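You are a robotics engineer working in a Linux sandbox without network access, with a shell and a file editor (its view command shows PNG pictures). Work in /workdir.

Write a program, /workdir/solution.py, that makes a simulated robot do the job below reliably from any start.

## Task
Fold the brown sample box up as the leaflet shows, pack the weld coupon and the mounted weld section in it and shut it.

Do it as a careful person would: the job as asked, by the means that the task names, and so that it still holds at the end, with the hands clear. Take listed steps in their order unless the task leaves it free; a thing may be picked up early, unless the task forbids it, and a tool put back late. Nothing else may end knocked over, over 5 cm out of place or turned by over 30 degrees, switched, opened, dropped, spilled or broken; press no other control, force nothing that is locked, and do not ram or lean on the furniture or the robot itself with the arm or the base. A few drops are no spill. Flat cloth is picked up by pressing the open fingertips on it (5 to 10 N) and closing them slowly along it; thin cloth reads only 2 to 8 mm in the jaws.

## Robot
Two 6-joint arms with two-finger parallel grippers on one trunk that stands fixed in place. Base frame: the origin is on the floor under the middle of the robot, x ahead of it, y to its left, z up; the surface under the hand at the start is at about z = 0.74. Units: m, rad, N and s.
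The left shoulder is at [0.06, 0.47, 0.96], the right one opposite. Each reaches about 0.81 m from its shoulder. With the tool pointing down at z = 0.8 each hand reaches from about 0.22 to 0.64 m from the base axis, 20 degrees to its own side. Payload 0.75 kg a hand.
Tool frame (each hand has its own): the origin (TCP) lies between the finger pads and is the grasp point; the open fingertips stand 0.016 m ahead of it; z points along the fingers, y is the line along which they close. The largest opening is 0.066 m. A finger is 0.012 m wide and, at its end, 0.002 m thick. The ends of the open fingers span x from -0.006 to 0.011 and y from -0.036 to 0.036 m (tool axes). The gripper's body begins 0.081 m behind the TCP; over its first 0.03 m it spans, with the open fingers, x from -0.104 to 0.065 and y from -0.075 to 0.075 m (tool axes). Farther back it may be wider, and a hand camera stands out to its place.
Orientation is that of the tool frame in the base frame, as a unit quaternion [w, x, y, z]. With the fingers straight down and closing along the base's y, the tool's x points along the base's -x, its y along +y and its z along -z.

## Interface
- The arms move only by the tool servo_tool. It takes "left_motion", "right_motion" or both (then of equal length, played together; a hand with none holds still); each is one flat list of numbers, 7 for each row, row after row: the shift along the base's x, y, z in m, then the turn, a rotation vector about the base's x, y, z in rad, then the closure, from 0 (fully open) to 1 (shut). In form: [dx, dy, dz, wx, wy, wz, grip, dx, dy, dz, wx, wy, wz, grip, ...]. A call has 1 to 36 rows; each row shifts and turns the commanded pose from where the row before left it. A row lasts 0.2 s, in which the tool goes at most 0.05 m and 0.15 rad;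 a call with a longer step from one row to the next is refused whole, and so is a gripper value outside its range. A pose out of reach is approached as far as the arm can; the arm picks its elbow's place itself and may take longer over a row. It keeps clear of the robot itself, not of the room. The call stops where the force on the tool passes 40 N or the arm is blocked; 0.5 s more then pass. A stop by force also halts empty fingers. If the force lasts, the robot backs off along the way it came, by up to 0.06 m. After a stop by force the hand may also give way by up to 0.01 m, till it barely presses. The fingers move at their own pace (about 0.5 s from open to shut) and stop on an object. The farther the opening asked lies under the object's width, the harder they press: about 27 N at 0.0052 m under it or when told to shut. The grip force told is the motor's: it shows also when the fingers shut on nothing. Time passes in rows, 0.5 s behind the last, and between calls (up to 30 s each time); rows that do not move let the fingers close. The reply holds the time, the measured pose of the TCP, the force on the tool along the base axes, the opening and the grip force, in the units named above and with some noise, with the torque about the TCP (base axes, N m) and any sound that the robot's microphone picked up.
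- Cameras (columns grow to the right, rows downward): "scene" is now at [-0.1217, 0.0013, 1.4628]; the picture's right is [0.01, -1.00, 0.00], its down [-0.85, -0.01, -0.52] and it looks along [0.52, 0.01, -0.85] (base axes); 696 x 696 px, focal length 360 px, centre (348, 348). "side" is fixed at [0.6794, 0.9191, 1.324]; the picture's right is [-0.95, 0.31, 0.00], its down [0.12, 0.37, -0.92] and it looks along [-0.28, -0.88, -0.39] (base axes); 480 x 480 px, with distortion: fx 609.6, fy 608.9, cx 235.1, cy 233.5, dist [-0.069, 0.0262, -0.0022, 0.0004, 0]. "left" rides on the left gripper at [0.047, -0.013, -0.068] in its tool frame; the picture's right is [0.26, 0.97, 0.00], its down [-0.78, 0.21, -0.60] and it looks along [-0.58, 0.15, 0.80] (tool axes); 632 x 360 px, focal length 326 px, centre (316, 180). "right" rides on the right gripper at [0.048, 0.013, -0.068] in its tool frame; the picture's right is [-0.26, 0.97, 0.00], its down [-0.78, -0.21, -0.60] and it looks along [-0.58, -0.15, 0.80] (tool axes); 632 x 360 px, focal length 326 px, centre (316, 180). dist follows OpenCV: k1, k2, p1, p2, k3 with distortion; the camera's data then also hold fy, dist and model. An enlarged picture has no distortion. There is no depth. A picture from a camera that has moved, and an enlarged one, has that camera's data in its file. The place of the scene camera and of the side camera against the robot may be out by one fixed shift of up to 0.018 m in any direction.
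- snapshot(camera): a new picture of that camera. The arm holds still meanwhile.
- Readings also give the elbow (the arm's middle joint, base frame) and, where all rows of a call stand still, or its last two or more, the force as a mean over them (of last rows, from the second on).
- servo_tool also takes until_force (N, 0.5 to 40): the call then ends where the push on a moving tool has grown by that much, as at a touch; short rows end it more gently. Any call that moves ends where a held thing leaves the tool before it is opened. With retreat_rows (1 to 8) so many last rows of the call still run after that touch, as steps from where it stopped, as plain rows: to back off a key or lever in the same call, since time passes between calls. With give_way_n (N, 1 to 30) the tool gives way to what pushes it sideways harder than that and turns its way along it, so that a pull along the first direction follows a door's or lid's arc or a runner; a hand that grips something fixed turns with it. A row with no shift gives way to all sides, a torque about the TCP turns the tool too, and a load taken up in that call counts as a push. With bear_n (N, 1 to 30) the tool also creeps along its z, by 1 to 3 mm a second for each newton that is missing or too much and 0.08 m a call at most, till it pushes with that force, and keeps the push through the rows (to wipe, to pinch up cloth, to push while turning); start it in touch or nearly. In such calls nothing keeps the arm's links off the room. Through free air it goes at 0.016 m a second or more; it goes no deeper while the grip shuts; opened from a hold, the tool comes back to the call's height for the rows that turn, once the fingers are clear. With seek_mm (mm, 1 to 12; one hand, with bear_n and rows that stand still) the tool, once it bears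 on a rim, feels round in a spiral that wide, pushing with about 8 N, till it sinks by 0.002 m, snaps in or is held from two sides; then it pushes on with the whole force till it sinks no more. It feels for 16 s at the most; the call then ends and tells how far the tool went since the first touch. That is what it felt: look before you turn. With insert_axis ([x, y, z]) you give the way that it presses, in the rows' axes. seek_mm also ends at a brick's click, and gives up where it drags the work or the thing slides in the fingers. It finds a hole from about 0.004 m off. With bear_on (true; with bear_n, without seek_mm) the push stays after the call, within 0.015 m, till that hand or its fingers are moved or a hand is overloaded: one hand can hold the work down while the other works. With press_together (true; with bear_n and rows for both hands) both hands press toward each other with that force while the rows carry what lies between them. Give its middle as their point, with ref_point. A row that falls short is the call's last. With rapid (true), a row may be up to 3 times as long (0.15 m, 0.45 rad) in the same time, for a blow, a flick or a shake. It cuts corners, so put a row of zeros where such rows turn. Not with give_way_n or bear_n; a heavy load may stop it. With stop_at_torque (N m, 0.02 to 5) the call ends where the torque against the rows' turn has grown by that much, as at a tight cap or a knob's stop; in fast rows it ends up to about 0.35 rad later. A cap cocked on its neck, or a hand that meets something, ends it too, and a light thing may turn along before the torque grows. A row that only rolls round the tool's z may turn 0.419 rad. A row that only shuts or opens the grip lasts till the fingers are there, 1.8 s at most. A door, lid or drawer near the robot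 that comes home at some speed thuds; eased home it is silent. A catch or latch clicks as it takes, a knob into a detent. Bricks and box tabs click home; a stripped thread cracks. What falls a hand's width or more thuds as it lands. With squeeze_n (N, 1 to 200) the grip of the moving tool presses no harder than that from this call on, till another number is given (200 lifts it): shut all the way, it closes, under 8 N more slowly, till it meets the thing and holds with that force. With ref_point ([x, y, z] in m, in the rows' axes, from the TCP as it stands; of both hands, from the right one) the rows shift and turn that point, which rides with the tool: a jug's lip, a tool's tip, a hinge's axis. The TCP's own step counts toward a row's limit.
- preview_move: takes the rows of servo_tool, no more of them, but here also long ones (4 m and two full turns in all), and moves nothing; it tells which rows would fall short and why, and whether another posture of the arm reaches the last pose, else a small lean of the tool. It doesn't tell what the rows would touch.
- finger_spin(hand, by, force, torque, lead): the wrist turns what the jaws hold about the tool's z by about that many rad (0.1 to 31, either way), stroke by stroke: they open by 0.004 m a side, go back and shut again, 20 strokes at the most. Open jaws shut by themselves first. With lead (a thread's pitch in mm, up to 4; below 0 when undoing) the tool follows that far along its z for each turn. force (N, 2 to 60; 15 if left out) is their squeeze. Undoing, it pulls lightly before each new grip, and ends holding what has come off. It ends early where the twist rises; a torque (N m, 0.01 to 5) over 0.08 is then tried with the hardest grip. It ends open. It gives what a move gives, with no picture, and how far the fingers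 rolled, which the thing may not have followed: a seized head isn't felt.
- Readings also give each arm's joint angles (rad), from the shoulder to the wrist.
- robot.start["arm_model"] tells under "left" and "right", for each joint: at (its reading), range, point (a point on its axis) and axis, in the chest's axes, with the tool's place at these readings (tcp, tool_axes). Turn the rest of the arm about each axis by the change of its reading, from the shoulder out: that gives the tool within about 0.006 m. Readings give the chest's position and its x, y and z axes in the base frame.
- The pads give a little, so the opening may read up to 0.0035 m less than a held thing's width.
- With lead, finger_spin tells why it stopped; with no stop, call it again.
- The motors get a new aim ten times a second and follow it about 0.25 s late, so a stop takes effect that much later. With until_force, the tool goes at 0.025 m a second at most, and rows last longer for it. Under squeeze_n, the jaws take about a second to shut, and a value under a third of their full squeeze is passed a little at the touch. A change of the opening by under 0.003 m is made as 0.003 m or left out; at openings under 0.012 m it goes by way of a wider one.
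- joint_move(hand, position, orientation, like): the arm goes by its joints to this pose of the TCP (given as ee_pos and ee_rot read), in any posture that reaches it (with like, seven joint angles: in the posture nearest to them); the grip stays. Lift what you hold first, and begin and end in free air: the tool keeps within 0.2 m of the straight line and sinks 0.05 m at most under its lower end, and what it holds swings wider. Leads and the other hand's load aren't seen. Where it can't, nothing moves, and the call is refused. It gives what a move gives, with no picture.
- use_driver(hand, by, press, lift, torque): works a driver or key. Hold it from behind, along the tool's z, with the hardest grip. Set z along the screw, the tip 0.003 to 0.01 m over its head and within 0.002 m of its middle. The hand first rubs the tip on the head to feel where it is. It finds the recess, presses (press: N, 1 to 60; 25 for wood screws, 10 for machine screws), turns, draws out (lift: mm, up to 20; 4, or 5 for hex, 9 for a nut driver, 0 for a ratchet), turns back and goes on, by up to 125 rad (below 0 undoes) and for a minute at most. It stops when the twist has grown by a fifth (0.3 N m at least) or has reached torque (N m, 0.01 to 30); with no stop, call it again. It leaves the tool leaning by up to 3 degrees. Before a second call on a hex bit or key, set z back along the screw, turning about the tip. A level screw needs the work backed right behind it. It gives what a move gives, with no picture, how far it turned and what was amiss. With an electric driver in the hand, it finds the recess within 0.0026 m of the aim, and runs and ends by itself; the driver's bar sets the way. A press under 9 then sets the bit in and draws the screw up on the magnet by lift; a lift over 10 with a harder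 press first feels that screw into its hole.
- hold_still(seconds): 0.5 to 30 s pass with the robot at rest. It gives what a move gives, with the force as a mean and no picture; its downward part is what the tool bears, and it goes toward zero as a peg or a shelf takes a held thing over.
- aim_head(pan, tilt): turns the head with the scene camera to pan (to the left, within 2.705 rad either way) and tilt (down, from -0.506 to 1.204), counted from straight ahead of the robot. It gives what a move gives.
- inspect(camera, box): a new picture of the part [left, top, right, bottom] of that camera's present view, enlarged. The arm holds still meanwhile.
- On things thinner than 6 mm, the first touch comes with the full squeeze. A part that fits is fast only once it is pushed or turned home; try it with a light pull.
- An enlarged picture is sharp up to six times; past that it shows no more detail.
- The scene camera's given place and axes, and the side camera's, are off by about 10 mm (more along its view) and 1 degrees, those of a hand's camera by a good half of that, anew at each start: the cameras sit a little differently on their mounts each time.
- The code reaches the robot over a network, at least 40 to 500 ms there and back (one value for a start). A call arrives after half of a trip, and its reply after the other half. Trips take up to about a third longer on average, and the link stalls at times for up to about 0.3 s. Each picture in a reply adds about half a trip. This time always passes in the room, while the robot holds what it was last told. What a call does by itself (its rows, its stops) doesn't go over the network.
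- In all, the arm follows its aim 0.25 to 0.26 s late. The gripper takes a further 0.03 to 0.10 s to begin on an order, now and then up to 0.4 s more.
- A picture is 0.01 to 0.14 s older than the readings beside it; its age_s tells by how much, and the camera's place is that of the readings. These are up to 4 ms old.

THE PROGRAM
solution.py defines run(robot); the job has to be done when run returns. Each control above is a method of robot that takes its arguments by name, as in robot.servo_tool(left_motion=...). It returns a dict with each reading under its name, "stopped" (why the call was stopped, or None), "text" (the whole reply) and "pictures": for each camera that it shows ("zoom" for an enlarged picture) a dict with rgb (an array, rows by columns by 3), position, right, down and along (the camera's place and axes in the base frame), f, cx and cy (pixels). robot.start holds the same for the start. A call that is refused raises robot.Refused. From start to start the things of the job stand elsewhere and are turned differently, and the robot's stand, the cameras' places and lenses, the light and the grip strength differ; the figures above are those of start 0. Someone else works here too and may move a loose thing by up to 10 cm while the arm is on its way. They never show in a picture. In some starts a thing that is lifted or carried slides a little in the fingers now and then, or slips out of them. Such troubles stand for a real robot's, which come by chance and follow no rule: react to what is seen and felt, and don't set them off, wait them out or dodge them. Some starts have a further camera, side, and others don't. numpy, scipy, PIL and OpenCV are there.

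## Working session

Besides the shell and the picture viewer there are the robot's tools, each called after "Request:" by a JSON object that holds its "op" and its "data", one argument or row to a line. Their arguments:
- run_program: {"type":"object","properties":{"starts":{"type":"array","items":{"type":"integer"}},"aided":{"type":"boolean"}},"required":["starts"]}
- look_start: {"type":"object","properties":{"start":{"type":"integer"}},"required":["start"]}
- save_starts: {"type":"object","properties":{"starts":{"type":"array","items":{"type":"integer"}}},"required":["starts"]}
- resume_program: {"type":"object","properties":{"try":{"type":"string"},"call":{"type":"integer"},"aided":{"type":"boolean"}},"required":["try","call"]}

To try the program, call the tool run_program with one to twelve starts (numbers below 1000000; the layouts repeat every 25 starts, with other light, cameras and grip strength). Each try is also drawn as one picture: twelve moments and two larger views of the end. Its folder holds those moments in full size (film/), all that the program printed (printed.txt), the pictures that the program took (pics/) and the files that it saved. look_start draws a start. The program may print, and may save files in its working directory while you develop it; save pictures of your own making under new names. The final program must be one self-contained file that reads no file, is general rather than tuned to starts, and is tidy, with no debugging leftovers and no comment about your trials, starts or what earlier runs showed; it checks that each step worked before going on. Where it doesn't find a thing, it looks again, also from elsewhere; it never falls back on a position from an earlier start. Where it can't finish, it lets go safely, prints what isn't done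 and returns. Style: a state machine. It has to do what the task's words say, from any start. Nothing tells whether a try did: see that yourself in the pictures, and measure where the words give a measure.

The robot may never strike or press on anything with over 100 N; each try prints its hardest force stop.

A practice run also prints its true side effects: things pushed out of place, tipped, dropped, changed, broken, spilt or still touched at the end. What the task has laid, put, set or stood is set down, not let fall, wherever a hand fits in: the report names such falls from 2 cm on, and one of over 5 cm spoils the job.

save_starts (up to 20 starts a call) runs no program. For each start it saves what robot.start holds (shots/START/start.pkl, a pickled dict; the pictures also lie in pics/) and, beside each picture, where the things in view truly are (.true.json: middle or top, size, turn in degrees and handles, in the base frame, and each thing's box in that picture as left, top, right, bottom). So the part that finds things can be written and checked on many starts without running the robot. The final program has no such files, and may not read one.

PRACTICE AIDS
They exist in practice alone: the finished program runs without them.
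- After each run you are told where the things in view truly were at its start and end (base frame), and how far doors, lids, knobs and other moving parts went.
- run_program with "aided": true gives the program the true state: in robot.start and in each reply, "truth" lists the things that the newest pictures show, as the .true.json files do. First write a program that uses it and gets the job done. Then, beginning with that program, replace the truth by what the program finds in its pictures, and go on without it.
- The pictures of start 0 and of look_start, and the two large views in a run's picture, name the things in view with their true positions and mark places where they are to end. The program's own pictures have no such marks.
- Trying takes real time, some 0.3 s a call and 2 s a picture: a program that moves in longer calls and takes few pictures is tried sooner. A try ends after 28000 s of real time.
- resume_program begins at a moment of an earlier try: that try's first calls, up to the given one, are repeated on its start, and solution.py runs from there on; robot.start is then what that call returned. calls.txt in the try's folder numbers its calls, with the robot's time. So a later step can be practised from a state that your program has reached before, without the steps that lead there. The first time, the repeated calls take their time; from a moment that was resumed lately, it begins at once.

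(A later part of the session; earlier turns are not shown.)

Request:
{"op": "run_program", "data": {
  "starts": [1,8,16,21,24,11,2,13],
  "aided": true
}}

```text
start 1: the program crashed; ended at 5 s after 6 calls; force stops 0; side effects: none; picture: runs/045_start1/film.png
truly, at the start (base frame, m): brown sample box middle [0.417, -0.056, 0.741], turned -173.0 degrees; weld coupon middle [0.362, 0.224, 0.749], turned 52.0 degrees; brown sample box inside top [0.417, -0.058, 0.743], turned -173.0 degrees; mounted weld section middle [0.574, 0.281, 0.749], turned 3.0 degrees; brown sample box inner wall middle [0.396, 0.102, 0.741], turned to 0.0 degrees (shut 90.0, open 0.0); brown sample box right side middle [0.302, -0.071, 0.741], turned to 0.0 degrees (shut 90.0, open 0.0); brown sample box wall top middle [0.399, 0.076, 0.741], turned to -0.0 degrees (shut 90.0, open 0.0); brown sample box left front ear middle [0.517, 0.065, 0.741], turned to -0.0 degrees (shut 90.0, open 0.0); brown sample box right back ear middle [0.316, -0.176, 0.741], turned to 0.0 degrees (shut 90.0, open 0.0); brown sample box front wall middle [0.403, 0.048, 0.741], turned to -0.0 degrees (shut 90.0, open 0.0); brown sample box right front ear middle [0.288, 0.035, 0.741], turned to -0.0 degrees (shut 90.0, open 0.0); brown sample box back wall middle [0.43, -0.161, 0.741], turned to -0.0 degrees (shut 90.0, open 0.0); brown sample box right lid wing middle [0.339, -0.278, 0.741], turned to 0.0 degrees (shut 90.0, open 0.0); brown sample box lid middle [0.443, -0.261, 0.741], turned to 0.0 degrees (shut 90.0, open 0.0); brown sample box left side middle [0.531, -0.041, 0.741], turned to 0.0 degrees (shut 90.0, open 0.0); brown sample box left back ear middle [0.545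, -0.146, 0.741], turned to 0.0 degrees (shut 90.0, open 0.0)
truly, at the end (base frame, m): brown sample box middle [0.417, -0.056, 0.741], turned -173.0 degrees; weld coupon middle [0.362, 0.224, 0.749], turned 52.0 degrees; brown sample box inside top [0.417, -0.058, 0.743], turned -173.0 degrees; mounted weld section middle [0.574, 0.281, 0.749], turned 3.0 degrees; brown sample box right lid wing middle [0.339, -0.278, 0.741], turned to 0.0 degrees (shut 90.0, open 0.0); brown sample box lid flap middle [0.456, -0.356, 0.741], turned to 0.0 degrees (shut 90.0, open 0.0); brown sample box lid middle [0.443, -0.261, 0.741], turned to 0.0 degrees (shut 90.0, open 0.0); brown sample box right back ear middle [0.316, -0.176, 0.741], turned to 0.0 degrees (shut 90.0, open 0.0); brown sample box back wall middle [0.43, -0.161, 0.741], turned to -0.0 degrees (shut 90.0, open 0.0); brown sample box left lid wing middle [0.548, -0.25, 0.741], turned to 0.0 degrees (shut 90.0, open 0.0); brown sample box inner wall middle [0.396, 0.102, 0.741], turned to 0.0 degrees (shut 90.0, open 0.0)
truly, parts that move: brown sample box inner wall turns from 90 (shut) to 0 (open) degrees: 0 at the start, 0 to 0 on the way, 0 at the end; brown sample box right side turns from 90 (shut) to 0 (open) degrees: 0 at the start, 0 to 0 on the way, 0 at the end; brown sample box wall top turns from 90 (shut) to 0 (open) degrees: -0 at the start, -0 to -0 on the way, -0 at the end; brown sample box left front ear turns from 90 (shut) to 0 (open) degrees: -0 at the start, -0 to -0 on the way, -0 at the end; brown sample box right back ear turns from 90 (shut) to 0 (open) degrees: 0 at the start, 0 to 0 on the way, 0 at the end; brown sample box front wall turns from 90 (shut) to 0 (open) degrees: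 -0 at the start, -0 to -0 on the way, -0 at the end; brown sample box right front ear turns from 90 (shut) to 0 (open) degrees: -0 at the start, -0 to -0 on the way, -0 at the end; brown sample box back wall turns from 90 (shut) to 0 (open) degrees: -0 at the start, -0 to -0 on the way, -0 at the end
Traceback (most recent call last):
  File "solution.py", line 1321, in run
    C=Choices([Stroke(R,side if g or R[2,1]<0 else -1,g,[t+UP*overhang(R,0,1)]) for R in any_roll(tool_directions((0,25,42),30)) for t in T],[box],tuple(PANELS))
  File "solution.py", line 555, in __init__
    self.clouds = [(box.cloud(), box.cloud([n for n in PANELS if n not in touched])) for box in boxes]
                                 ~~~~~~~~~^^^^^^^^^^^^^^^^^^^^^^^^^^^^^^^^^^^^^^^^^
  File "solution.py", line 267, in cloud
    return np.vstack([*(self.point(name, PANELS[name].points) for name in names), *self.load])
           ~~~~~~~~~^^^^^^^^^^^^^^^^^^^^^^^^^^^^^^^^^^^^^^^^^^^^^^^^^^^^^^^^^^^^^^^^^^^^^^^^^^
ValueError: need at least one array to concatenate

start 8: the program crashed; ended at 7 s after 7 calls; force stops 0; side effects: none; picture: runs/045_start8/film.png
truly, at the start (base frame, m): brown sample box middle [0.403, -0.025, 0.741], turned -159.0 degrees; weld coupon middle [0.388, 0.246, 0.749], turned 166.0 degrees; brown sample box inside top [0.404, -0.027, 0.743], turned -159.0 degrees; mounted weld section middle [0.532, 0.207, 0.749], turned -122.0 degrees; brown sample box right side middle [0.295, -0.068, 0.741], turned to 0.0 degrees (shut 90.0, open 0.0); brown sample box right back ear middle [0.334, -0.166, 0.741], turned to 0.0 degrees (shut 90.0, open 0.0); brown sample box back wall middle [0.442, -0.124, 0.741], turned to -0.0 degrees (shut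 90.0, open 0.0); brown sample box right front ear middle [0.256, 0.032, 0.741], turned to -0.0 degrees (shut 90.0, open 0.0); brown sample box front wall middle [0.364, 0.073, 0.741], turned to -0.0 degrees (shut 90.0, open 0.0); brown sample box wall top middle [0.354, 0.098, 0.741], turned to -0.0 degrees (shut 90.0, open 0.0); brown sample box left side middle [0.511, 0.017, 0.741], turned to 0.0 degrees (shut 90.0, open 0.0); brown sample box right lid wing middle [0.381, -0.259, 0.741], turned to 0.0 degrees (shut 90.0, open 0.0); brown sample box lid middle [0.478, -0.218, 0.741], turned to 0.0 degrees (shut 90.0, open 0.0); brown sample box left back ear middle [0.549, -0.081, 0.741], turned to 0.0 degrees (shut 90.0, open 0.0); brown sample box inner wall middle [0.345, 0.124, 0.741], turned to 0.0 degrees (shut 90.0, open 0.0); brown sample box left front ear middle [0.471, 0.117, 0.741], turned to -0.0 degrees (shut 90.0, open 0.0)
truly, at the end (base frame, m): brown sample box middle [0.403, -0.025, 0.741], turned -159.0 degrees; weld coupon middle [0.388, 0.246, 0.749], turned 166.0 degrees; brown sample box inside top [0.404, -0.027, 0.743], turned -159.0 degrees; mounted weld section middle [0.532, 0.207, 0.749], turned -122.0 degrees; brown sample box right lid wing middle [0.381, -0.259, 0.741], turned to 0.0 degrees (shut 90.0, open 0.0); brown sample box right back ear middle [0.334, -0.166, 0.741], turned to 0.0 degrees (shut 90.0, open 0.0); brown sample box lid flap middle [0.513, -0.307, 0.741], turned to 0.0 degrees (shut 90.0, open 0.0); brown sample box lid middle [0.478, -0.218, 0.741], turned to 0.0 degrees (shut 90.0, open 0.0); brown sample box inner wall middle [0.345, 0.124, 0.741], turned to 0.0 degrees (shut 90.0, open 0.0); brown sample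 box wall top middle [0.354, 0.098, 0.741], turned to -0.0 degrees (shut 90.0, open 0.0); brown sample box back wall middle [0.442, -0.124, 0.741], turned to -0.0 degrees (shut 90.0, open 0.0)
truly, parts that move: brown sample box right side turns from 90 (shut) to 0 (open) degrees: 0 at the start, 0 to 0 on the way, 0 at the end; brown sample box right back ear turns from 90 (shut) to 0 (open) degrees: 0 at the start, 0 to 0 on the way, 0 at the end; brown sample box back wall turns from 90 (shut) to 0 (open) degrees: -0 at the start, -0 to -0 on the way, -0 at the end; brown sample box right front ear turns from 90 (shut) to 0 (open) degrees: -0 at the start, -0 to -0 on the way, -0 at the end; brown sample box front wall turns from 90 (shut) to 0 (open) degrees: -0 at the start, -0 to -0 on the way, -0 at the end; brown sample box wall top turns from 90 (shut) to 0 (open) degrees: -0 at the start, -0 to -0 on the way, -0 at the end; brown sample box left side turns from 90 (shut) to 0 (open) degrees: 0 at the start, 0 to 0 on the way, 0 at the end; brown sample box right lid wing turns from 90 (shut) to 0 (open) degrees: 0 at the start, 0 to 0 on the way, 0 at the end
Traceback (most recent call last):
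  File "solution.py", line 1321, in run
    C=Choices([Stroke(R,side if g or R[2,1]<0 else -1,g,[t+UP*overhang(R,0,1)]) for R in any_roll(tool_directions((0,25,42),30)) for t in T],[box],tuple(PANELS))
  File "solution.py", line 555, in __init__
    self.clouds = [(box.cloud(), box.cloud([n for n in PANELS if n not in touched])) for box in boxes]
                                 ~~~~~~~~~^^^^^^^^^^^^^^^^^^^^^^^^^^^^^^^^^^^^^^^^^
  File "solution.py", line 267, in cloud
    return np.vstack([*(self.point(name, PANELS[name].points) for name in names), *self.load])
           ~~~~~~~~~^^^^^^^^^^^^^^^^^^^^^^^^^^^^^^^^^^^^^^^^^^^^^^^^^^^^^^^^^^^^^^^^^^^^^^^^^^
ValueError: need at least one array to concatenate

start 16: the program crashed; ended at 4 s after 6 calls; force stops 0; side effects: none; picture: runs/045_start16/film.png
truly, at the start (base frame, m): brown sample box middle [0.466, -0.05, 0.741], turned -162.0 degrees; weld coupon middle [0.49, 0.306, 0.749], turned -148.0 degrees; brown sample box inside top [0.466, -0.051, 0.743], turned -162.0 degrees; mounted weld section middle [0.512, 0.216, 0.749], turned 113.0 degrees; brown sample box right side middle [0.355, -0.085, 0.741], turned to 0.0 degrees (shut 90.0, open 0.0); brown sample box right front ear middle [0.323, 0.017, 0.741], turned to -0.0 degrees (shut 90.0, open 0.0); brown sample box right back ear middle [0.388, -0.185, 0.741], turned to 0.0 degrees (shut 90.0, open 0.0); brown sample box front wall middle [0.433, 0.051, 0.741], turned to -0.0 degrees (shut 90.0, open 0.0); brown sample box back wall middle [0.498, -0.15, 0.741], turned to -0.0 degrees (shut 90.0, open 0.0); brown sample box inner wall middle [0.416, 0.103, 0.741], turned to 0.0 degrees (shut 90.0, open 0.0); brown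 sample box wall top middle [0.425, 0.077, 0.741], turned to -0.0 degrees (shut 90.0, open 0.0); brown sample box right lid wing middle [0.43, -0.281, 0.741], turned to 0.0 degrees (shut 90.0, open 0.0); brown sample box left side middle [0.576, -0.014, 0.741], turned to 0.0 degrees (shut 90.0, open 0.0); brown sample box lid middle [0.529, -0.246, 0.741], turned to 0.0 degrees (shut 90.0, open 0.0); brown sample box left front ear middle [0.542, 0.088, 0.741], turned to -0.0 degrees (shut 90.0, open 0.0); brown sample box left back ear middle [0.608, -0.114, 0.741], turned to 0.0 degrees (shut 90.0, open 0.0)
truly, at the end (base frame, m): brown sample box middle [0.466, -0.05, 0.741], turned -162.0 degrees; weld coupon middle [0.49, 0.306, 0.749], turned -148.0 degrees; brown sample box inside top [0.466, -0.051, 0.743], turned -162.0 degrees; mounted weld section middle [0.512, 0.216, 0.749], turned 113.0 degrees; brown sample box right lid wing middle [0.43, -0.281, 0.741], turned to 0.0 degrees (shut 90.0, open 0.0); brown sample box right back ear middle [0.388, -0.185, 0.741], turned to 0.0 degrees (shut 90.0, open 0.0); brown sample box lid flap middle [0.558, -0.337, 0.741], turned to 0.0 degrees (shut 90.0, open 0.0); brown sample box lid middle [0.529, -0.246, 0.741], turned to 0.0 degrees (shut 90.0, open 0.0); brown sample box right side middle [0.355, -0.085, 0.741], turned to 0.0 degrees (shut 90.0, open 0.0)
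truly, parts that move: brown sample box right side turns from 90 (shut) to 0 (open) degrees: 0 at the start, 0 to 0 on the way, 0 at the end; brown sample box right front ear turns from 90 (shut) to 0 (open) degrees: -0 at the start, -0 to -0 on the way, -0 at the end; brown sample box right back ear turns from 90 (shut) to 0 (open) degrees: 0 at the start, 0 to 0 on the way, 0 at the end; brown sample box front wall turns from 90 (shut) to 0 (open) degrees: -0 at the start, -0 to -0 on the way, -0 at the end; brown sample box back wall turns from 90 (shut) to 0 (open) degrees: -0 at the start, -0 to -0 on the way, -0 at the end; brown sample box inner wall turns from 90 (shut) to 0 (open) degrees: 0 at the start, 0 to 0 on the way, 0 at the end; brown sample box wall top turns from 90 (shut) to 0 (open) degrees: -0 at the start, -0 to -0 on the way, -0 at the end; brown sample box right lid wing turns from 90 (shut) to 0 (open) degrees: 0 at the start, 0 to 0 on the way, 0 at the end
Traceback (most recent call last):
  File "solution.py", line 1321, in run
    C=Choices([Stroke(R,side if g or R[2,1]<0 else -1,g,[t+UP*overhang(R,0,1)]) for R in any_roll(tool_directions((0,25,42),30)) for t in T],[box],tuple(PANELS))
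  File "solution.py", line 555, in __init__
    self.clouds = [(box.cloud(), box.cloud([n for n in PANELS if n not in touched])) for box in boxes]
                                 ~~~~~~~~~^^^^^^^^^^^^^^^^^^^^^^^^^^^^^^^^^^^^^^^^^
  File "solution.py", line 267, in cloud
    return np.vstack([*(self.point(name, PANELS[name].points) for name in names), *self.load])
           ~~~~~~~~~^^^^^^^^^^^^^^^^^^^^^^^^^^^^^^^^^^^^^^^^^^^^^^^^^^^^^^^^^^^^^^^^^^^^^^^^^^
ValueError: need at least one array to concatenate

start 21: the program crashed; ended at 4 s after 6 calls; force stops 0; side effects: none; picture: runs/045_start21/film.png
truly, at the start (base frame, m): brown sample box middle [0.373, -0.007, 0.741], turned -156.0 degrees; weld coupon middle [0.309, 0.227, 0.749], turned 5.0 degrees; brown sample box inside top [0.373, -0.009, 0.743], turned -156.0 degrees; mounted weld section middle [0.432, 0.24, 0.749], turned 84.0 degrees; brown sample box inner wall middle [0.308, 0.139, 0.741], turned to 0.0 degrees (shut 90.0, open 0.0); brown sample box wall top middle [0.319, 0.115, 0.741], turned to -0.0 degrees (shut 90.0, open 0.0); brown sample box left front ear middle [0.435, 0.138, 0.741], turned to -0.0 degrees (shut 90.0, open 0.0); brown sample box front wall middle [0.33, 0.09, 0.741], turned to -0.0 degrees (shut 90.0, open 0.0); brown sample box right side middle [0.267, -0.054, 0.741], turned to 0.0 degrees (shut 90.0, open 0.0); brown sample box right back ear middle [0.31, -0.15, 0.741], turned to 0.0 degrees (shut 90.0, open 0.0); brown sample box left side middle [0.478, 0.04, 0.741], turned to 0.0 degrees (shut 90.0, open 0.0); brown sample box right front ear middle [0.223, 0.044, 0.741], turned to -0.0 degrees (shut 90.0, open 0.0); brown sample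 box back wall middle [0.415, -0.104, 0.741], turned to -0.0 degrees (shut 90.0, open 0.0); brown sample box right lid wing middle [0.361, -0.241, 0.741], turned to 0.0 degrees (shut 90.0, open 0.0); brown sample box lid middle [0.456, -0.196, 0.741], turned to 0.0 degrees (shut 90.0, open 0.0); brown sample box left back ear middle [0.521, -0.057, 0.741], turned to 0.0 degrees (shut 90.0, open 0.0)
truly, at the end (base frame, m): brown sample box middle [0.373, -0.007, 0.741], turned -156.0 degrees; weld coupon middle [0.309, 0.227, 0.749], turned 5.0 degrees; brown sample box inside top [0.373, -0.009, 0.743], turned -156.0 degrees; mounted weld section middle [0.432, 0.24, 0.749], turned 84.0 degrees; brown sample box right lid wing middle [0.361, -0.241, 0.741], turned to 0.0 degrees (shut 90.0, open 0.0); brown sample box lid flap middle [0.495, -0.283, 0.741], turned to 0.0 degrees (shut 90.0, open 0.0); brown sample box right back ear middle [0.31, -0.15, 0.741], turned to 0.0 degrees (shut 90.0, open 0.0); brown sample box inner wall middle [0.308, 0.139, 0.741], turned to 0.0 degrees (shut 90.0, open 0.0); brown sample box lid middle [0.456, -0.196, 0.741], turned to 0.0 degrees (shut 90.0, open 0.0); brown sample box wall top middle [0.319, 0.115, 0.741], turned to -0.0 degrees (shut 90.0, open 0.0); brown sample box left front ear middle [0.435, 0.138, 0.741], turned to -0.0 degrees (shut 90.0, open 0.0); brown sample box front wall middle [0.33, 0.09, 0.741], turned to -0.0 degrees (shut 90.0, open 0.0); brown sample box back wall middle [0.415, -0.104, 0.741], turned to -0.0 degrees (shut 90.0, open 0.0)
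truly, parts that move: brown sample box inner wall turns from 90 (shut) to 0 (open) degrees: 0 at the start, 0 to 0 on the way, 0 at the end; brown sample box wall top turns from 90 (shut) to 0 (open) degrees: -0 at the start, -0 to -0 on the way, -0 at the end; brown sample box left front ear turns from 90 (shut) to 0 (open) degrees: -0 at the start, -0 to -0 on the way, -0 at the end; brown sample box front wall turns from 90 (shut) to 0 (open) degrees: -0 at the start, -0 to -0 on the way, -0 at the end; brown sample box right side turns from 90 (shut) to 0 (open) degrees: 0 at the start, 0 to 0 on the way, 0 at the end; brown sample box right back ear turns from 90 (shut) to 0 (open) degrees: 0 at the start, 0 to 0 on the way, 0 at the end; brown sample box left side turns from 90 (shut) to 0 (open) degrees: 0 at the start, 0 to 0 on the way, 0 at the end; brown sample box right front ear turns from 90 (shut) to 0 (open) degrees: -0 at the start, -0 to -0 on the way, -0 at the end
Traceback (most recent call last):
  File "solution.py", line 1321, in run
    C=Choices([Stroke(R,side if g or R[2,1]<0 else -1,g,[t+UP*overhang(R,0,1)]) for R in any_roll(tool_directions((0,25,42),30)) for t in T],[box],tuple(PANELS))
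  File "solution.py", line 555, in __init__
    self.clouds = [(box.cloud(), box.cloud([n for n in PANELS if n not in touched])) for box in boxes]
                                 ~~~~~~~~~^^^^^^^^^^^^^^^^^^^^^^^^^^^^^^^^^^^^^^^^^
  File "solution.py", line 267, in cloud
    return np.vstack([*(self.point(name, PANELS[name].points) for name in names), *self.load])
           ~~~~~~~~~^^^^^^^^^^^^^^^^^^^^^^^^^^^^^^^^^^^^^^^^^^^^^^^^^^^^^^^^^^^^^^^^^^^^^^^^^^
ValueError: need at least one array to concatenate

start 24: the program crashed; ended at 4 s after 6 calls; force stops 0; side effects: none; picture: runs/045_start24/film.png
truly, at the start (base frame, m): brown sample box middle [0.464, -0.066, 0.741], turned 174.0 degrees; weld coupon middle [0.471, 0.224, 0.749], turned -7.0 degrees; brown sample box inside top [0.464, -0.068, 0.743], turned 174.0 degrees; mounted weld section middle [0.361, 0.294, 0.749], turned 101.0 degrees; brown sample box right back ear middle [0.339, -0.16, 0.741], turned to 0.0 degrees (shut 90.0, open 0.0); brown sample box right side middle [0.349, -0.055, 0.741], turned to 0.0 degrees (shut 90.0, open 0.0); brown sample box back wall middle [0.454, -0.172, 0.741], turned to -0.0 degrees (shut 90.0, open 0.0); brown sample box right lid wing middle [0.339, -0.264, 0.741], turned to 0.0 degrees (shut 90.0, open 0.0); brown sample box right front ear middle [0.36, 0.052, 0.741], turned to -0.0 degrees (shut 90.0, open 0.0); brown sample box lid middle [0.444, -0.272, 0.741], turned to 0.0 degrees (shut 90.0, open 0.0); brown sample box front wall middle [0.475, 0.039, 0.741], turned to -0.0 degrees (shut 90.0, open 0.0); brown sample box inner wall middle [0.48, 0.093, 0.741], turned to 0.0 degrees (shut 90.0, open 0.0); brown sample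 box wall top middle [0.478, 0.066, 0.741], turned to -0.0 degrees (shut 90.0, open 0.0); brown sample box left back ear middle [0.569, -0.183, 0.741], turned to 0.0 degrees (shut 90.0, open 0.0); brown sample box left side middle [0.58, -0.078, 0.741], turned to 0.0 degrees (shut 90.0, open 0.0); brown sample box lid flap middle [0.434, -0.367, 0.741], turned to 0.0 degrees (shut 90.0, open 0.0)
truly, at the end (base frame, m): brown sample box middle [0.464, -0.066, 0.741], turned 174.0 degrees; weld coupon middle [0.471, 0.224, 0.749], turned -7.0 degrees; brown sample box inside top [0.464, -0.068, 0.743], turned 174.0 degrees; mounted weld section middle [0.361, 0.294, 0.749], turned 101.0 degrees; brown sample box right lid wing middle [0.339, -0.264, 0.741], turned to 0.0 degrees (shut 90.0, open 0.0); brown sample box lid flap middle [0.434, -0.367, 0.741], turned to 0.0 degrees (shut 90.0, open 0.0); brown sample box lid middle [0.444, -0.272, 0.741], turned to 0.0 degrees (shut 90.0, open 0.0); brown sample box right back ear middle [0.339, -0.16, 0.741], turned to 0.0 degrees (shut 90.0, open 0.0); brown sample box back wall middle [0.454, -0.172, 0.741], turned to -0.0 degrees (shut 90.0, open 0.0); brown sample box left lid wing middle [0.549, -0.285, 0.741], turned to 0.0 degrees (shut 90.0, open 0.0)
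truly, parts that move: brown sample box right back ear turns from 90 (shut) to 0 (open) degrees: 0 at the start, 0 to 0 on the way, 0 at the end; brown sample box right side turns from 90 (shut) to 0 (open) degrees: 0 at the start, 0 to 0 on the way, 0 at the end; brown sample box back wall turns from 90 (shut) to 0 (open) degrees: -0 at the start, -0 to -0 on the way, -0 at the end; brown sample box right lid wing turns from 90 (shut) to 0 (open) degrees: 0 at the start, 0 to 0 on the way, 0 at the end; brown sample box right front ear turns from 90 (shut) to 0 (open) degrees: -0 at the start, -0 to -0 on the way, -0 at the end; brown sample box lid turns from 90 (shut) to 0 (open) degrees: 0 at the start, 0 to 0 on the way, 0 at the end; brown sample box front wall turns from 90 (shut) to 0 (open) degrees: -0 at the start, -0 to -0 on the way, -0 at the end; brown sample box inner wall turns from 90 (shut) to 0 (open) degrees: 0 at the start, 0 to 0 on the way, 0 at the end
Traceback (most recent call last):
  File "solution.py", line 1321, in run
    C=Choices([Stroke(R,side if g or R[2,1]<0 else -1,g,[t+UP*overhang(R,0,1)]) for R in any_roll(tool_directions((0,25,42),30)) for t in T],[box],tuple(PANELS))
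  File "solution.py", line 555, in __init__
    self.clouds = [(box.cloud(), box.cloud([n for n in PANELS if n not in touched])) for box in boxes]
                                 ~~~~~~~~~^^^^^^^^^^^^^^^^^^^^^^^^^^^^^^^^^^^^^^^^^
  File "solution.py", line 267, in cloud
    return np.vstack([*(self.point(name, PANELS[name].points) for name in names), *self.load])
           ~~~~~~~~~^^^^^^^^^^^^^^^^^^^^^^^^^^^^^^^^^^^^^^^^^^^^^^^^^^^^^^^^^^^^^^^^^^^^^^^^^^
ValueError: need at least one array to concatenate

start 11: the program crashed; ended at 6 s after 6 calls; force stops 0; side effects: none; picture: runs/045_start11/film.png
truly, at the start (base frame, m): brown sample box middle [0.435, 0.037, 0.741], turned 165.0 degrees; weld coupon middle [0.573, 0.251, 0.749], turned -176.0 degrees; brown sample box inside top [0.434, 0.035, 0.743], turned 165.0 degrees; mounted weld section middle [0.345, 0.286, 0.749], turned -17.0 degrees; brown sample box right back ear middle [0.296, -0.035, 0.741], turned to 0.0 degrees (shut 90.0, open 0.0); brown sample box back wall middle [0.408, -0.066, 0.741], turned to -0.0 degrees (shut 90.0, open 0.0); brown sample box right side middle [0.323, 0.066, 0.741], turned to 0.0 degrees (shut 90.0, open 0.0); brown sample box right lid wing middle [0.279, -0.139, 0.741], turned to 0.0 degrees (shut 90.0, open 0.0); brown sample box lid middle [0.382, -0.163, 0.741], turned to 0.0 degrees (shut 90.0, open 0.0); brown sample box left back ear middle [0.519, -0.095, 0.741], turned to 0.0 degrees (shut 90.0, open 0.0); brown sample box right front ear middle [0.351, 0.17, 0.741], turned to -0.0 degrees (shut 90.0, open 0.0); brown sample box left lid wing middle [0.483, -0.193, 0.741], turned to 0.0 degrees (shut 90.0, open 0.0);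 brown sample box inner wall middle [0.476, 0.191, 0.741], turned to 0.0 degrees (shut 90.0, open 0.0); brown sample box left side middle [0.547, 0.007, 0.741], turned to 0.0 degrees (shut 90.0, open 0.0); brown sample box lid flap middle [0.357, -0.255, 0.741], turned to 0.0 degrees (shut 90.0, open 0.0); brown sample box front wall middle [0.462, 0.139, 0.741], turned to -0.0 degrees (shut 90.0, open 0.0)
truly, at the end (base frame, m): brown sample box middle [0.435, 0.037, 0.741], turned 165.0 degrees; weld coupon middle [0.573, 0.251, 0.749], turned -176.0 degrees; brown sample box inside top [0.434, 0.035, 0.743], turned 165.0 degrees; mounted weld section middle [0.345, 0.286, 0.749], turned -17.0 degrees; brown sample box lid flap middle [0.357, -0.255, 0.741], turned to 0.0 degrees (shut 90.0, open 0.0); brown sample box right front ear middle [0.351, 0.17, 0.741], turned to -0.0 degrees (shut 90.0, open 0.0); brown sample box right lid wing middle [0.279, -0.139, 0.741], turned to 0.0 degrees (shut 90.0, open 0.0); brown sample box lid middle [0.382, -0.163, 0.741], turned to 0.0 degrees (shut 90.0, open 0.0); brown sample box left lid wing middle [0.483, -0.193, 0.741], turned to 0.0 degrees (shut 90.0, open 0.0); brown sample box inner wall middle [0.476, 0.191, 0.741], turned to 0.0 degrees (shut 90.0, open 0.0); brown sample box wall top middle [0.469, 0.165, 0.741], turned to -0.0 degrees (shut 90.0, open 0.0); brown sample box front wall middle [0.462, 0.139, 0.741], turned to -0.0 degrees (shut 90.0, open 0.0)
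truly, parts that move: brown sample box right back ear turns from 90 (shut) to 0 (open) degrees: 0 at the start, 0 to 0 on the way, 0 at the end; brown sample box back wall turns from 90 (shut) to 0 (open) degrees: -0 at the start, -0 to -0 on the way, -0 at the end; brown sample box right side turns from 90 (shut) to 0 (open) degrees: 0 at the start, 0 to 0 on the way, 0 at the end; brown sample box right lid wing turns from 90 (shut) to 0 (open) degrees: 0 at the start, 0 to 0 on the way, 0 at the end; brown sample box lid turns from 90 (shut) to 0 (open) degrees: 0 at the start, 0 to 0 on the way, 0 at the end; brown sample box left back ear turns from 90 (shut) to 0 (open) degrees: 0 at the start, 0 to 0 on the way, 0 at the end; brown sample box right front ear turns from 90 (shut) to 0 (open) degrees: -0 at the start, -0 to -0 on the way, -0 at the end; brown sample box left lid wing turns from 90 (shut) to 0 (open) degrees: 0 at the start, 0 to 0 on the way, 0 at the end
Traceback (most recent call last):
  File "solution.py", line 1321, in run
    C=Choices([Stroke(R,side if g or R[2,1]<0 else -1,g,[t+UP*overhang(R,0,1)]) for R in any_roll(tool_directions((0,25,42),30)) for t in T],[box],tuple(PANELS))
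  File "solution.py", line 555, in __init__
    self.clouds = [(box.cloud(), box.cloud([n for n in PANELS if n not in touched])) for box in boxes]
                                 ~~~~~~~~~^^^^^^^^^^^^^^^^^^^^^^^^^^^^^^^^^^^^^^^^^
  File "solution.py", line 267, in cloud
    return np.vstack([*(self.point(name, PANELS[name].points) for name in names), *self.load])
           ~~~~~~~~~^^^^^^^^^^^^^^^^^^^^^^^^^^^^^^^^^^^^^^^^^^^^^^^^^^^^^^^^^^^^^^^^^^^^^^^^^^
ValueError: need at least one array to concatenate

start 2: the program crashed; ended at 4 s after 6 calls; force stops 0; side effects: none; picture: runs/045_start2/film.png
truly, at the start (base frame, m): brown sample box middle [0.444, -0.081, 0.741], turned -162.0 degrees; weld coupon middle [0.51, 0.349, 0.749], turned -161.0 degrees; brown sample box inside top [0.445, -0.083, 0.743], turned -162.0 degrees; mounted weld section middle [0.578, 0.233, 0.749], turned -120.0 degrees; brown sample box right side middle [0.334, -0.117, 0.741], turned to 0.0 degrees (shut 90.0, open 0.0); brown sample box right front ear middle [0.301, -0.014, 0.741], turned to -0.0 degrees (shut 90.0, open 0.0); brown sample box right back ear middle [0.367, -0.217, 0.741], turned to 0.0 degrees (shut 90.0, open 0.0); brown sample box front wall middle [0.412, 0.02, 0.741], turned to -0.0 degrees (shut 90.0, open 0.0); brown sample box back wall middle [0.477, -0.182, 0.741], turned to -0.0 degrees (shut 90.0, open 0.0); brown sample box wall top middle [0.403, 0.046, 0.741], turned to -0.0 degrees (shut 90.0, open 0.0); brown sample box inner wall middle [0.395, 0.071, 0.741], turned to 0.0 degrees (shut 90.0, open 0.0); brown sample box right lid wing middle [0.409, -0.313, 0.741], turned to 0.0 degrees (shut 90.0, open 0.0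); brown sample box left side middle [0.554, -0.045, 0.741], turned to 0.0 degrees (shut 90.0, open 0.0); brown sample box lid middle [0.508, -0.277, 0.741], turned to 0.0 degrees (shut 90.0, open 0.0); brown sample box left front ear middle [0.521, 0.057, 0.741], turned to -0.0 degrees (shut 90.0, open 0.0); brown sample box left back ear middle [0.587, -0.145, 0.741], turned to 0.0 degrees (shut 90.0, open 0.0)
truly, at the end (base frame, m): brown sample box middle [0.444, -0.081, 0.741], turned -162.0 degrees; weld coupon middle [0.51, 0.349, 0.749], turned -161.0 degrees; brown sample box inside top [0.445, -0.083, 0.743], turned -162.0 degrees; mounted weld section middle [0.578, 0.233, 0.749], turned -120.0 degrees; brown sample box right lid wing middle [0.409, -0.313, 0.741], turned to 0.0 degrees (shut 90.0, open 0.0); brown sample box right back ear middle [0.367, -0.217, 0.741], turned to 0.0 degrees (shut 90.0, open 0.0); brown sample box lid flap middle [0.538, -0.369, 0.741], turned to 0.0 degrees (shut 90.0, open 0.0); brown sample box lid middle [0.508, -0.277, 0.741], turned to 0.0 degrees (shut 90.0, open 0.0); brown sample box right side middle [0.334, -0.117, 0.741], turned to 0.0 degrees (shut 90.0, open 0.0); brown sample box back wall middle [0.477, -0.182, 0.741], turned to -0.0 degrees (shut 90.0, open 0.0)
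truly, parts that move: brown sample box right side turns from 90 (shut) to 0 (open) degrees: 0 at the start, 0 to 0 on the way, 0 at the end; brown sample box right front ear turns from 90 (shut) to 0 (open) degrees: -0 at the start, -0 to -0 on the way, -0 at the end; brown sample box right back ear turns from 90 (shut) to 0 (open) degrees: 0 at the start, 0 to 0 on the way, 0 at the end; brown sample box front wall turns from 90 (shut) to 0 (open) degrees: -0 at the start, -0 to -0 on the way, -0 at the end; brown sample box back wall turns from 90 (shut) to 0 (open) degrees: -0 at the start, -0 to -0 on the way, -0 at the end; brown sample box wall top turns from 90 (shut) to 0 (open) degrees: -0 at the start, -0 to -0 on the way, -0 at the end; brown sample box inner wall turns from 90 (shut) to 0 (open) degrees: 0 at the start, 0 to 0 on the way, 0 at the end; brown sample box right lid wing turns from 90 (shut) to 0 (open) degrees: 0 at the start, 0 to 0 on the way, 0 at the end
Traceback (most recent call last):
  File "solution.py", line 1321, in run
    C=Choices([Stroke(R,side if g or R[2,1]<0 else -1,g,[t+UP*overhang(R,0,1)]) for R in any_roll(tool_directions((0,25,42),30)) for t in T],[box],tuple(PANELS))
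  File "solution.py", line 555, in __init__
    self.clouds = [(box.cloud(), box.cloud([n for n in PANELS if n not in touched])) for box in boxes]
                                 ~~~~~~~~~^^^^^^^^^^^^^^^^^^^^^^^^^^^^^^^^^^^^^^^^^
  File "solution.py", line 267, in cloud
    return np.vstack([*(self.point(name, PANELS[name].points) for name in names), *self.load])
           ~~~~~~~~~^^^^^^^^^^^^^^^^^^^^^^^^^^^^^^^^^^^^^^^^^^^^^^^^^^^^^^^^^^^^^^^^^^^^^^^^^^
ValueError: need at least one array to concatenate

start 13: the program crashed; ended at 8 s after 7 calls; force stops 0; side effects: none; picture: runs/045_start13/film.png
truly, at the start (base frame, m): brown sample box middle [0.404, -0.005, 0.741], turned -152.0 degrees; weld coupon middle [0.522, 0.282, 0.749], turned -127.0 degrees; brown sample box inside top [0.405, -0.007, 0.743], turned -152.0 degrees; mounted weld section middle [0.389, 0.309, 0.749], turned 140.0 degrees; brown sample box right side middle [0.303, -0.06, 0.741], turned to 0.0 degrees (shut 90.0, open 0.0); brown sample box right front ear middle [0.252, 0.034, 0.741], turned to -0.0 degrees (shut 90.0, open 0.0); brown sample box front wall middle [0.354, 0.088, 0.741], turned to -0.0 degrees (shut 90.0, open 0.0); brown sample box right back ear middle [0.353, -0.153, 0.741], turned to 0.0 degrees (shut 90.0, open 0.0); brown sample box wall top middle [0.341, 0.112, 0.741], turned to -0.0 degrees (shut 90.0, open 0.0); brown sample box inner wall middle [0.329, 0.136, 0.741], turned to 0.0 degrees (shut 90.0, open 0.0); brown sample box left front ear middle [0.455, 0.144, 0.741], turned to -0.0 degrees (shut 90.0, open 0.0); brown sample box back wall middle [0.455, -0.099, 0.741], turned to -0.0 degrees (shut 90.0, open 0.0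); brown sample box left side middle [0.506, 0.049, 0.741], turned to 0.0 degrees (shut 90.0, open 0.0); brown sample box right lid wing middle [0.411, -0.24, 0.741], turned to 0.0 degrees (shut 90.0, open 0.0); brown sample box lid middle [0.502, -0.187, 0.741], turned to 0.0 degrees (shut 90.0, open 0.0); brown sample box left back ear middle [0.556, -0.043, 0.741], turned to 0.0 degrees (shut 90.0, open 0.0)
truly, at the end (base frame, m): brown sample box middle [0.404, -0.005, 0.741], turned -152.0 degrees; weld coupon middle [0.522, 0.282, 0.749], turned -127.0 degrees; brown sample box inside top [0.405, -0.007, 0.743], turned -152.0 degrees; mounted weld section middle [0.389, 0.309, 0.749], turned 140.0 degrees; brown sample box right lid wing middle [0.411, -0.24, 0.741], turned to 0.0 degrees (shut 90.0, open 0.0); brown sample box right back ear middle [0.353, -0.153, 0.741], turned to 0.0 degrees (shut 90.0, open 0.0); brown sample box inner wall middle [0.329, 0.136, 0.741], turned to 0.0 degrees (shut 90.0, open 0.0); brown sample box wall top middle [0.341, 0.112, 0.741], turned to -0.0 degrees (shut 90.0, open 0.0); brown sample box lid flap middle [0.548, -0.272, 0.741], turned to 0.0 degrees (shut 90.0, open 0.0); brown sample box lid middle [0.502, -0.187, 0.741], turned to 0.0 degrees (shut 90.0, open 0.0); brown sample box left front ear middle [0.455, 0.144, 0.741], turned to -0.0 degrees (shut 90.0, open 0.0); brown sample box front wall middle [0.354, 0.088, 0.741], turned to -0.0 degrees (shut 90.0, open 0.0)
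truly, parts that move: brown sample box right side turns from 90 (shut) to 0 (open) degrees: 0 at the start, 0 to 0 on the way, 0 at the end; brown sample box right front ear turns from 90 (shut) to 0 (open) degrees: -0 at the start, -0 to -0 on the way, -0 at the end; brown sample box front wall turns from 90 (shut) to 0 (open) degrees: -0 at the start, -0 to -0 on the way, -0 at the end; brown sample box right back ear turns from 90 (shut) to 0 (open) degrees: 0 at the start, 0 to 0 on the way, 0 at the end; brown sample box wall top turns from 90 (shut) to 0 (open) degrees: -0 at the start, -0 to -0 on the way, -0 at the end; brown sample box inner wall turns from 90 (shut) to 0 (open) degrees: 0 at the start, 0 to 0 on the way, 0 at the end; brown sample box left front ear turns from 90 (shut) to 0 (open) degrees: -0 at the start, -0 to -0 on the way, -0 at the end; brown sample box back wall turns from 90 (shut) to 0 (open) degrees: -0 at the start, -0 to -0 on the way, -0 at the end
Traceback (most recent call last):
  File "solution.py", line 1321, in run
    C=Choices([Stroke(R,side if g or R[2,1]<0 else -1,g,[t+UP*overhang(R,0,1)]) for R in any_roll(tool_directions((0,25,42),30)) for t in T],[box],tuple(PANELS))
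  File "solution.py", line 555, in __init__
    self.clouds = [(box.cloud(), box.cloud([n for n in PANELS if n not in touched])) for box in boxes]
                                 ~~~~~~~~~^^^^^^^^^^^^^^^^^^^^^^^^^^^^^^^^^^^^^^^^^
  File "solution.py", line 267, in cloud
    return np.vstack([*(self.point(name, PANELS[name].points) for name in names), *self.load])
           ~~~~~~~~~^^^^^^^^^^^^^^^^^^^^^^^^^^^^^^^^^^^^^^^^^^^^^^^^^^^^^^^^^^^^^^^^^^^^^^^^^^
ValueError: need at least one array to concatenate
```

```bash
ls /workdir/runs | tail -9; cd /workdir/runs; ls -l --time-style=full-iso */out.txt | tail -8
```

```text
044_start10
045_start1
045_start11
045_start13
045_start16
045_start2
045_start21
045_start24
045_start8
-rw-r--r-- 1 agent agent   106 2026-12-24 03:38:28.277572407 +0000 045_start1/out.txt
-rw-r--r-- 1 agent agent   102 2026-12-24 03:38:28.485572417 +0000 045_start11/out.txt
-rw-r--r-- 1 agent agent   150 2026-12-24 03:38:27.114136785 +0000 045_start13/out.txt
-rw-r--r-- 1 agent agent   106 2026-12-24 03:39:02.317574034 +0000 045_start16/out.txt
-rw-r--r-- 1 agent agent   105 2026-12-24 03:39:00.545573949 +0000 045_start2/out.txt
-rw-r--r-- 1 agent agent   106 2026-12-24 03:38:28.249572405 +0000 045_start21/out.txt
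-rw-r--r-- 1 agent agent   107 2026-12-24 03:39:00.585573951 +0000 045_start24/out.txt
-rw-r--r-- 1 agent agent   152 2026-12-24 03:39:06.408525028 +0000 045_start8/out.txt
```

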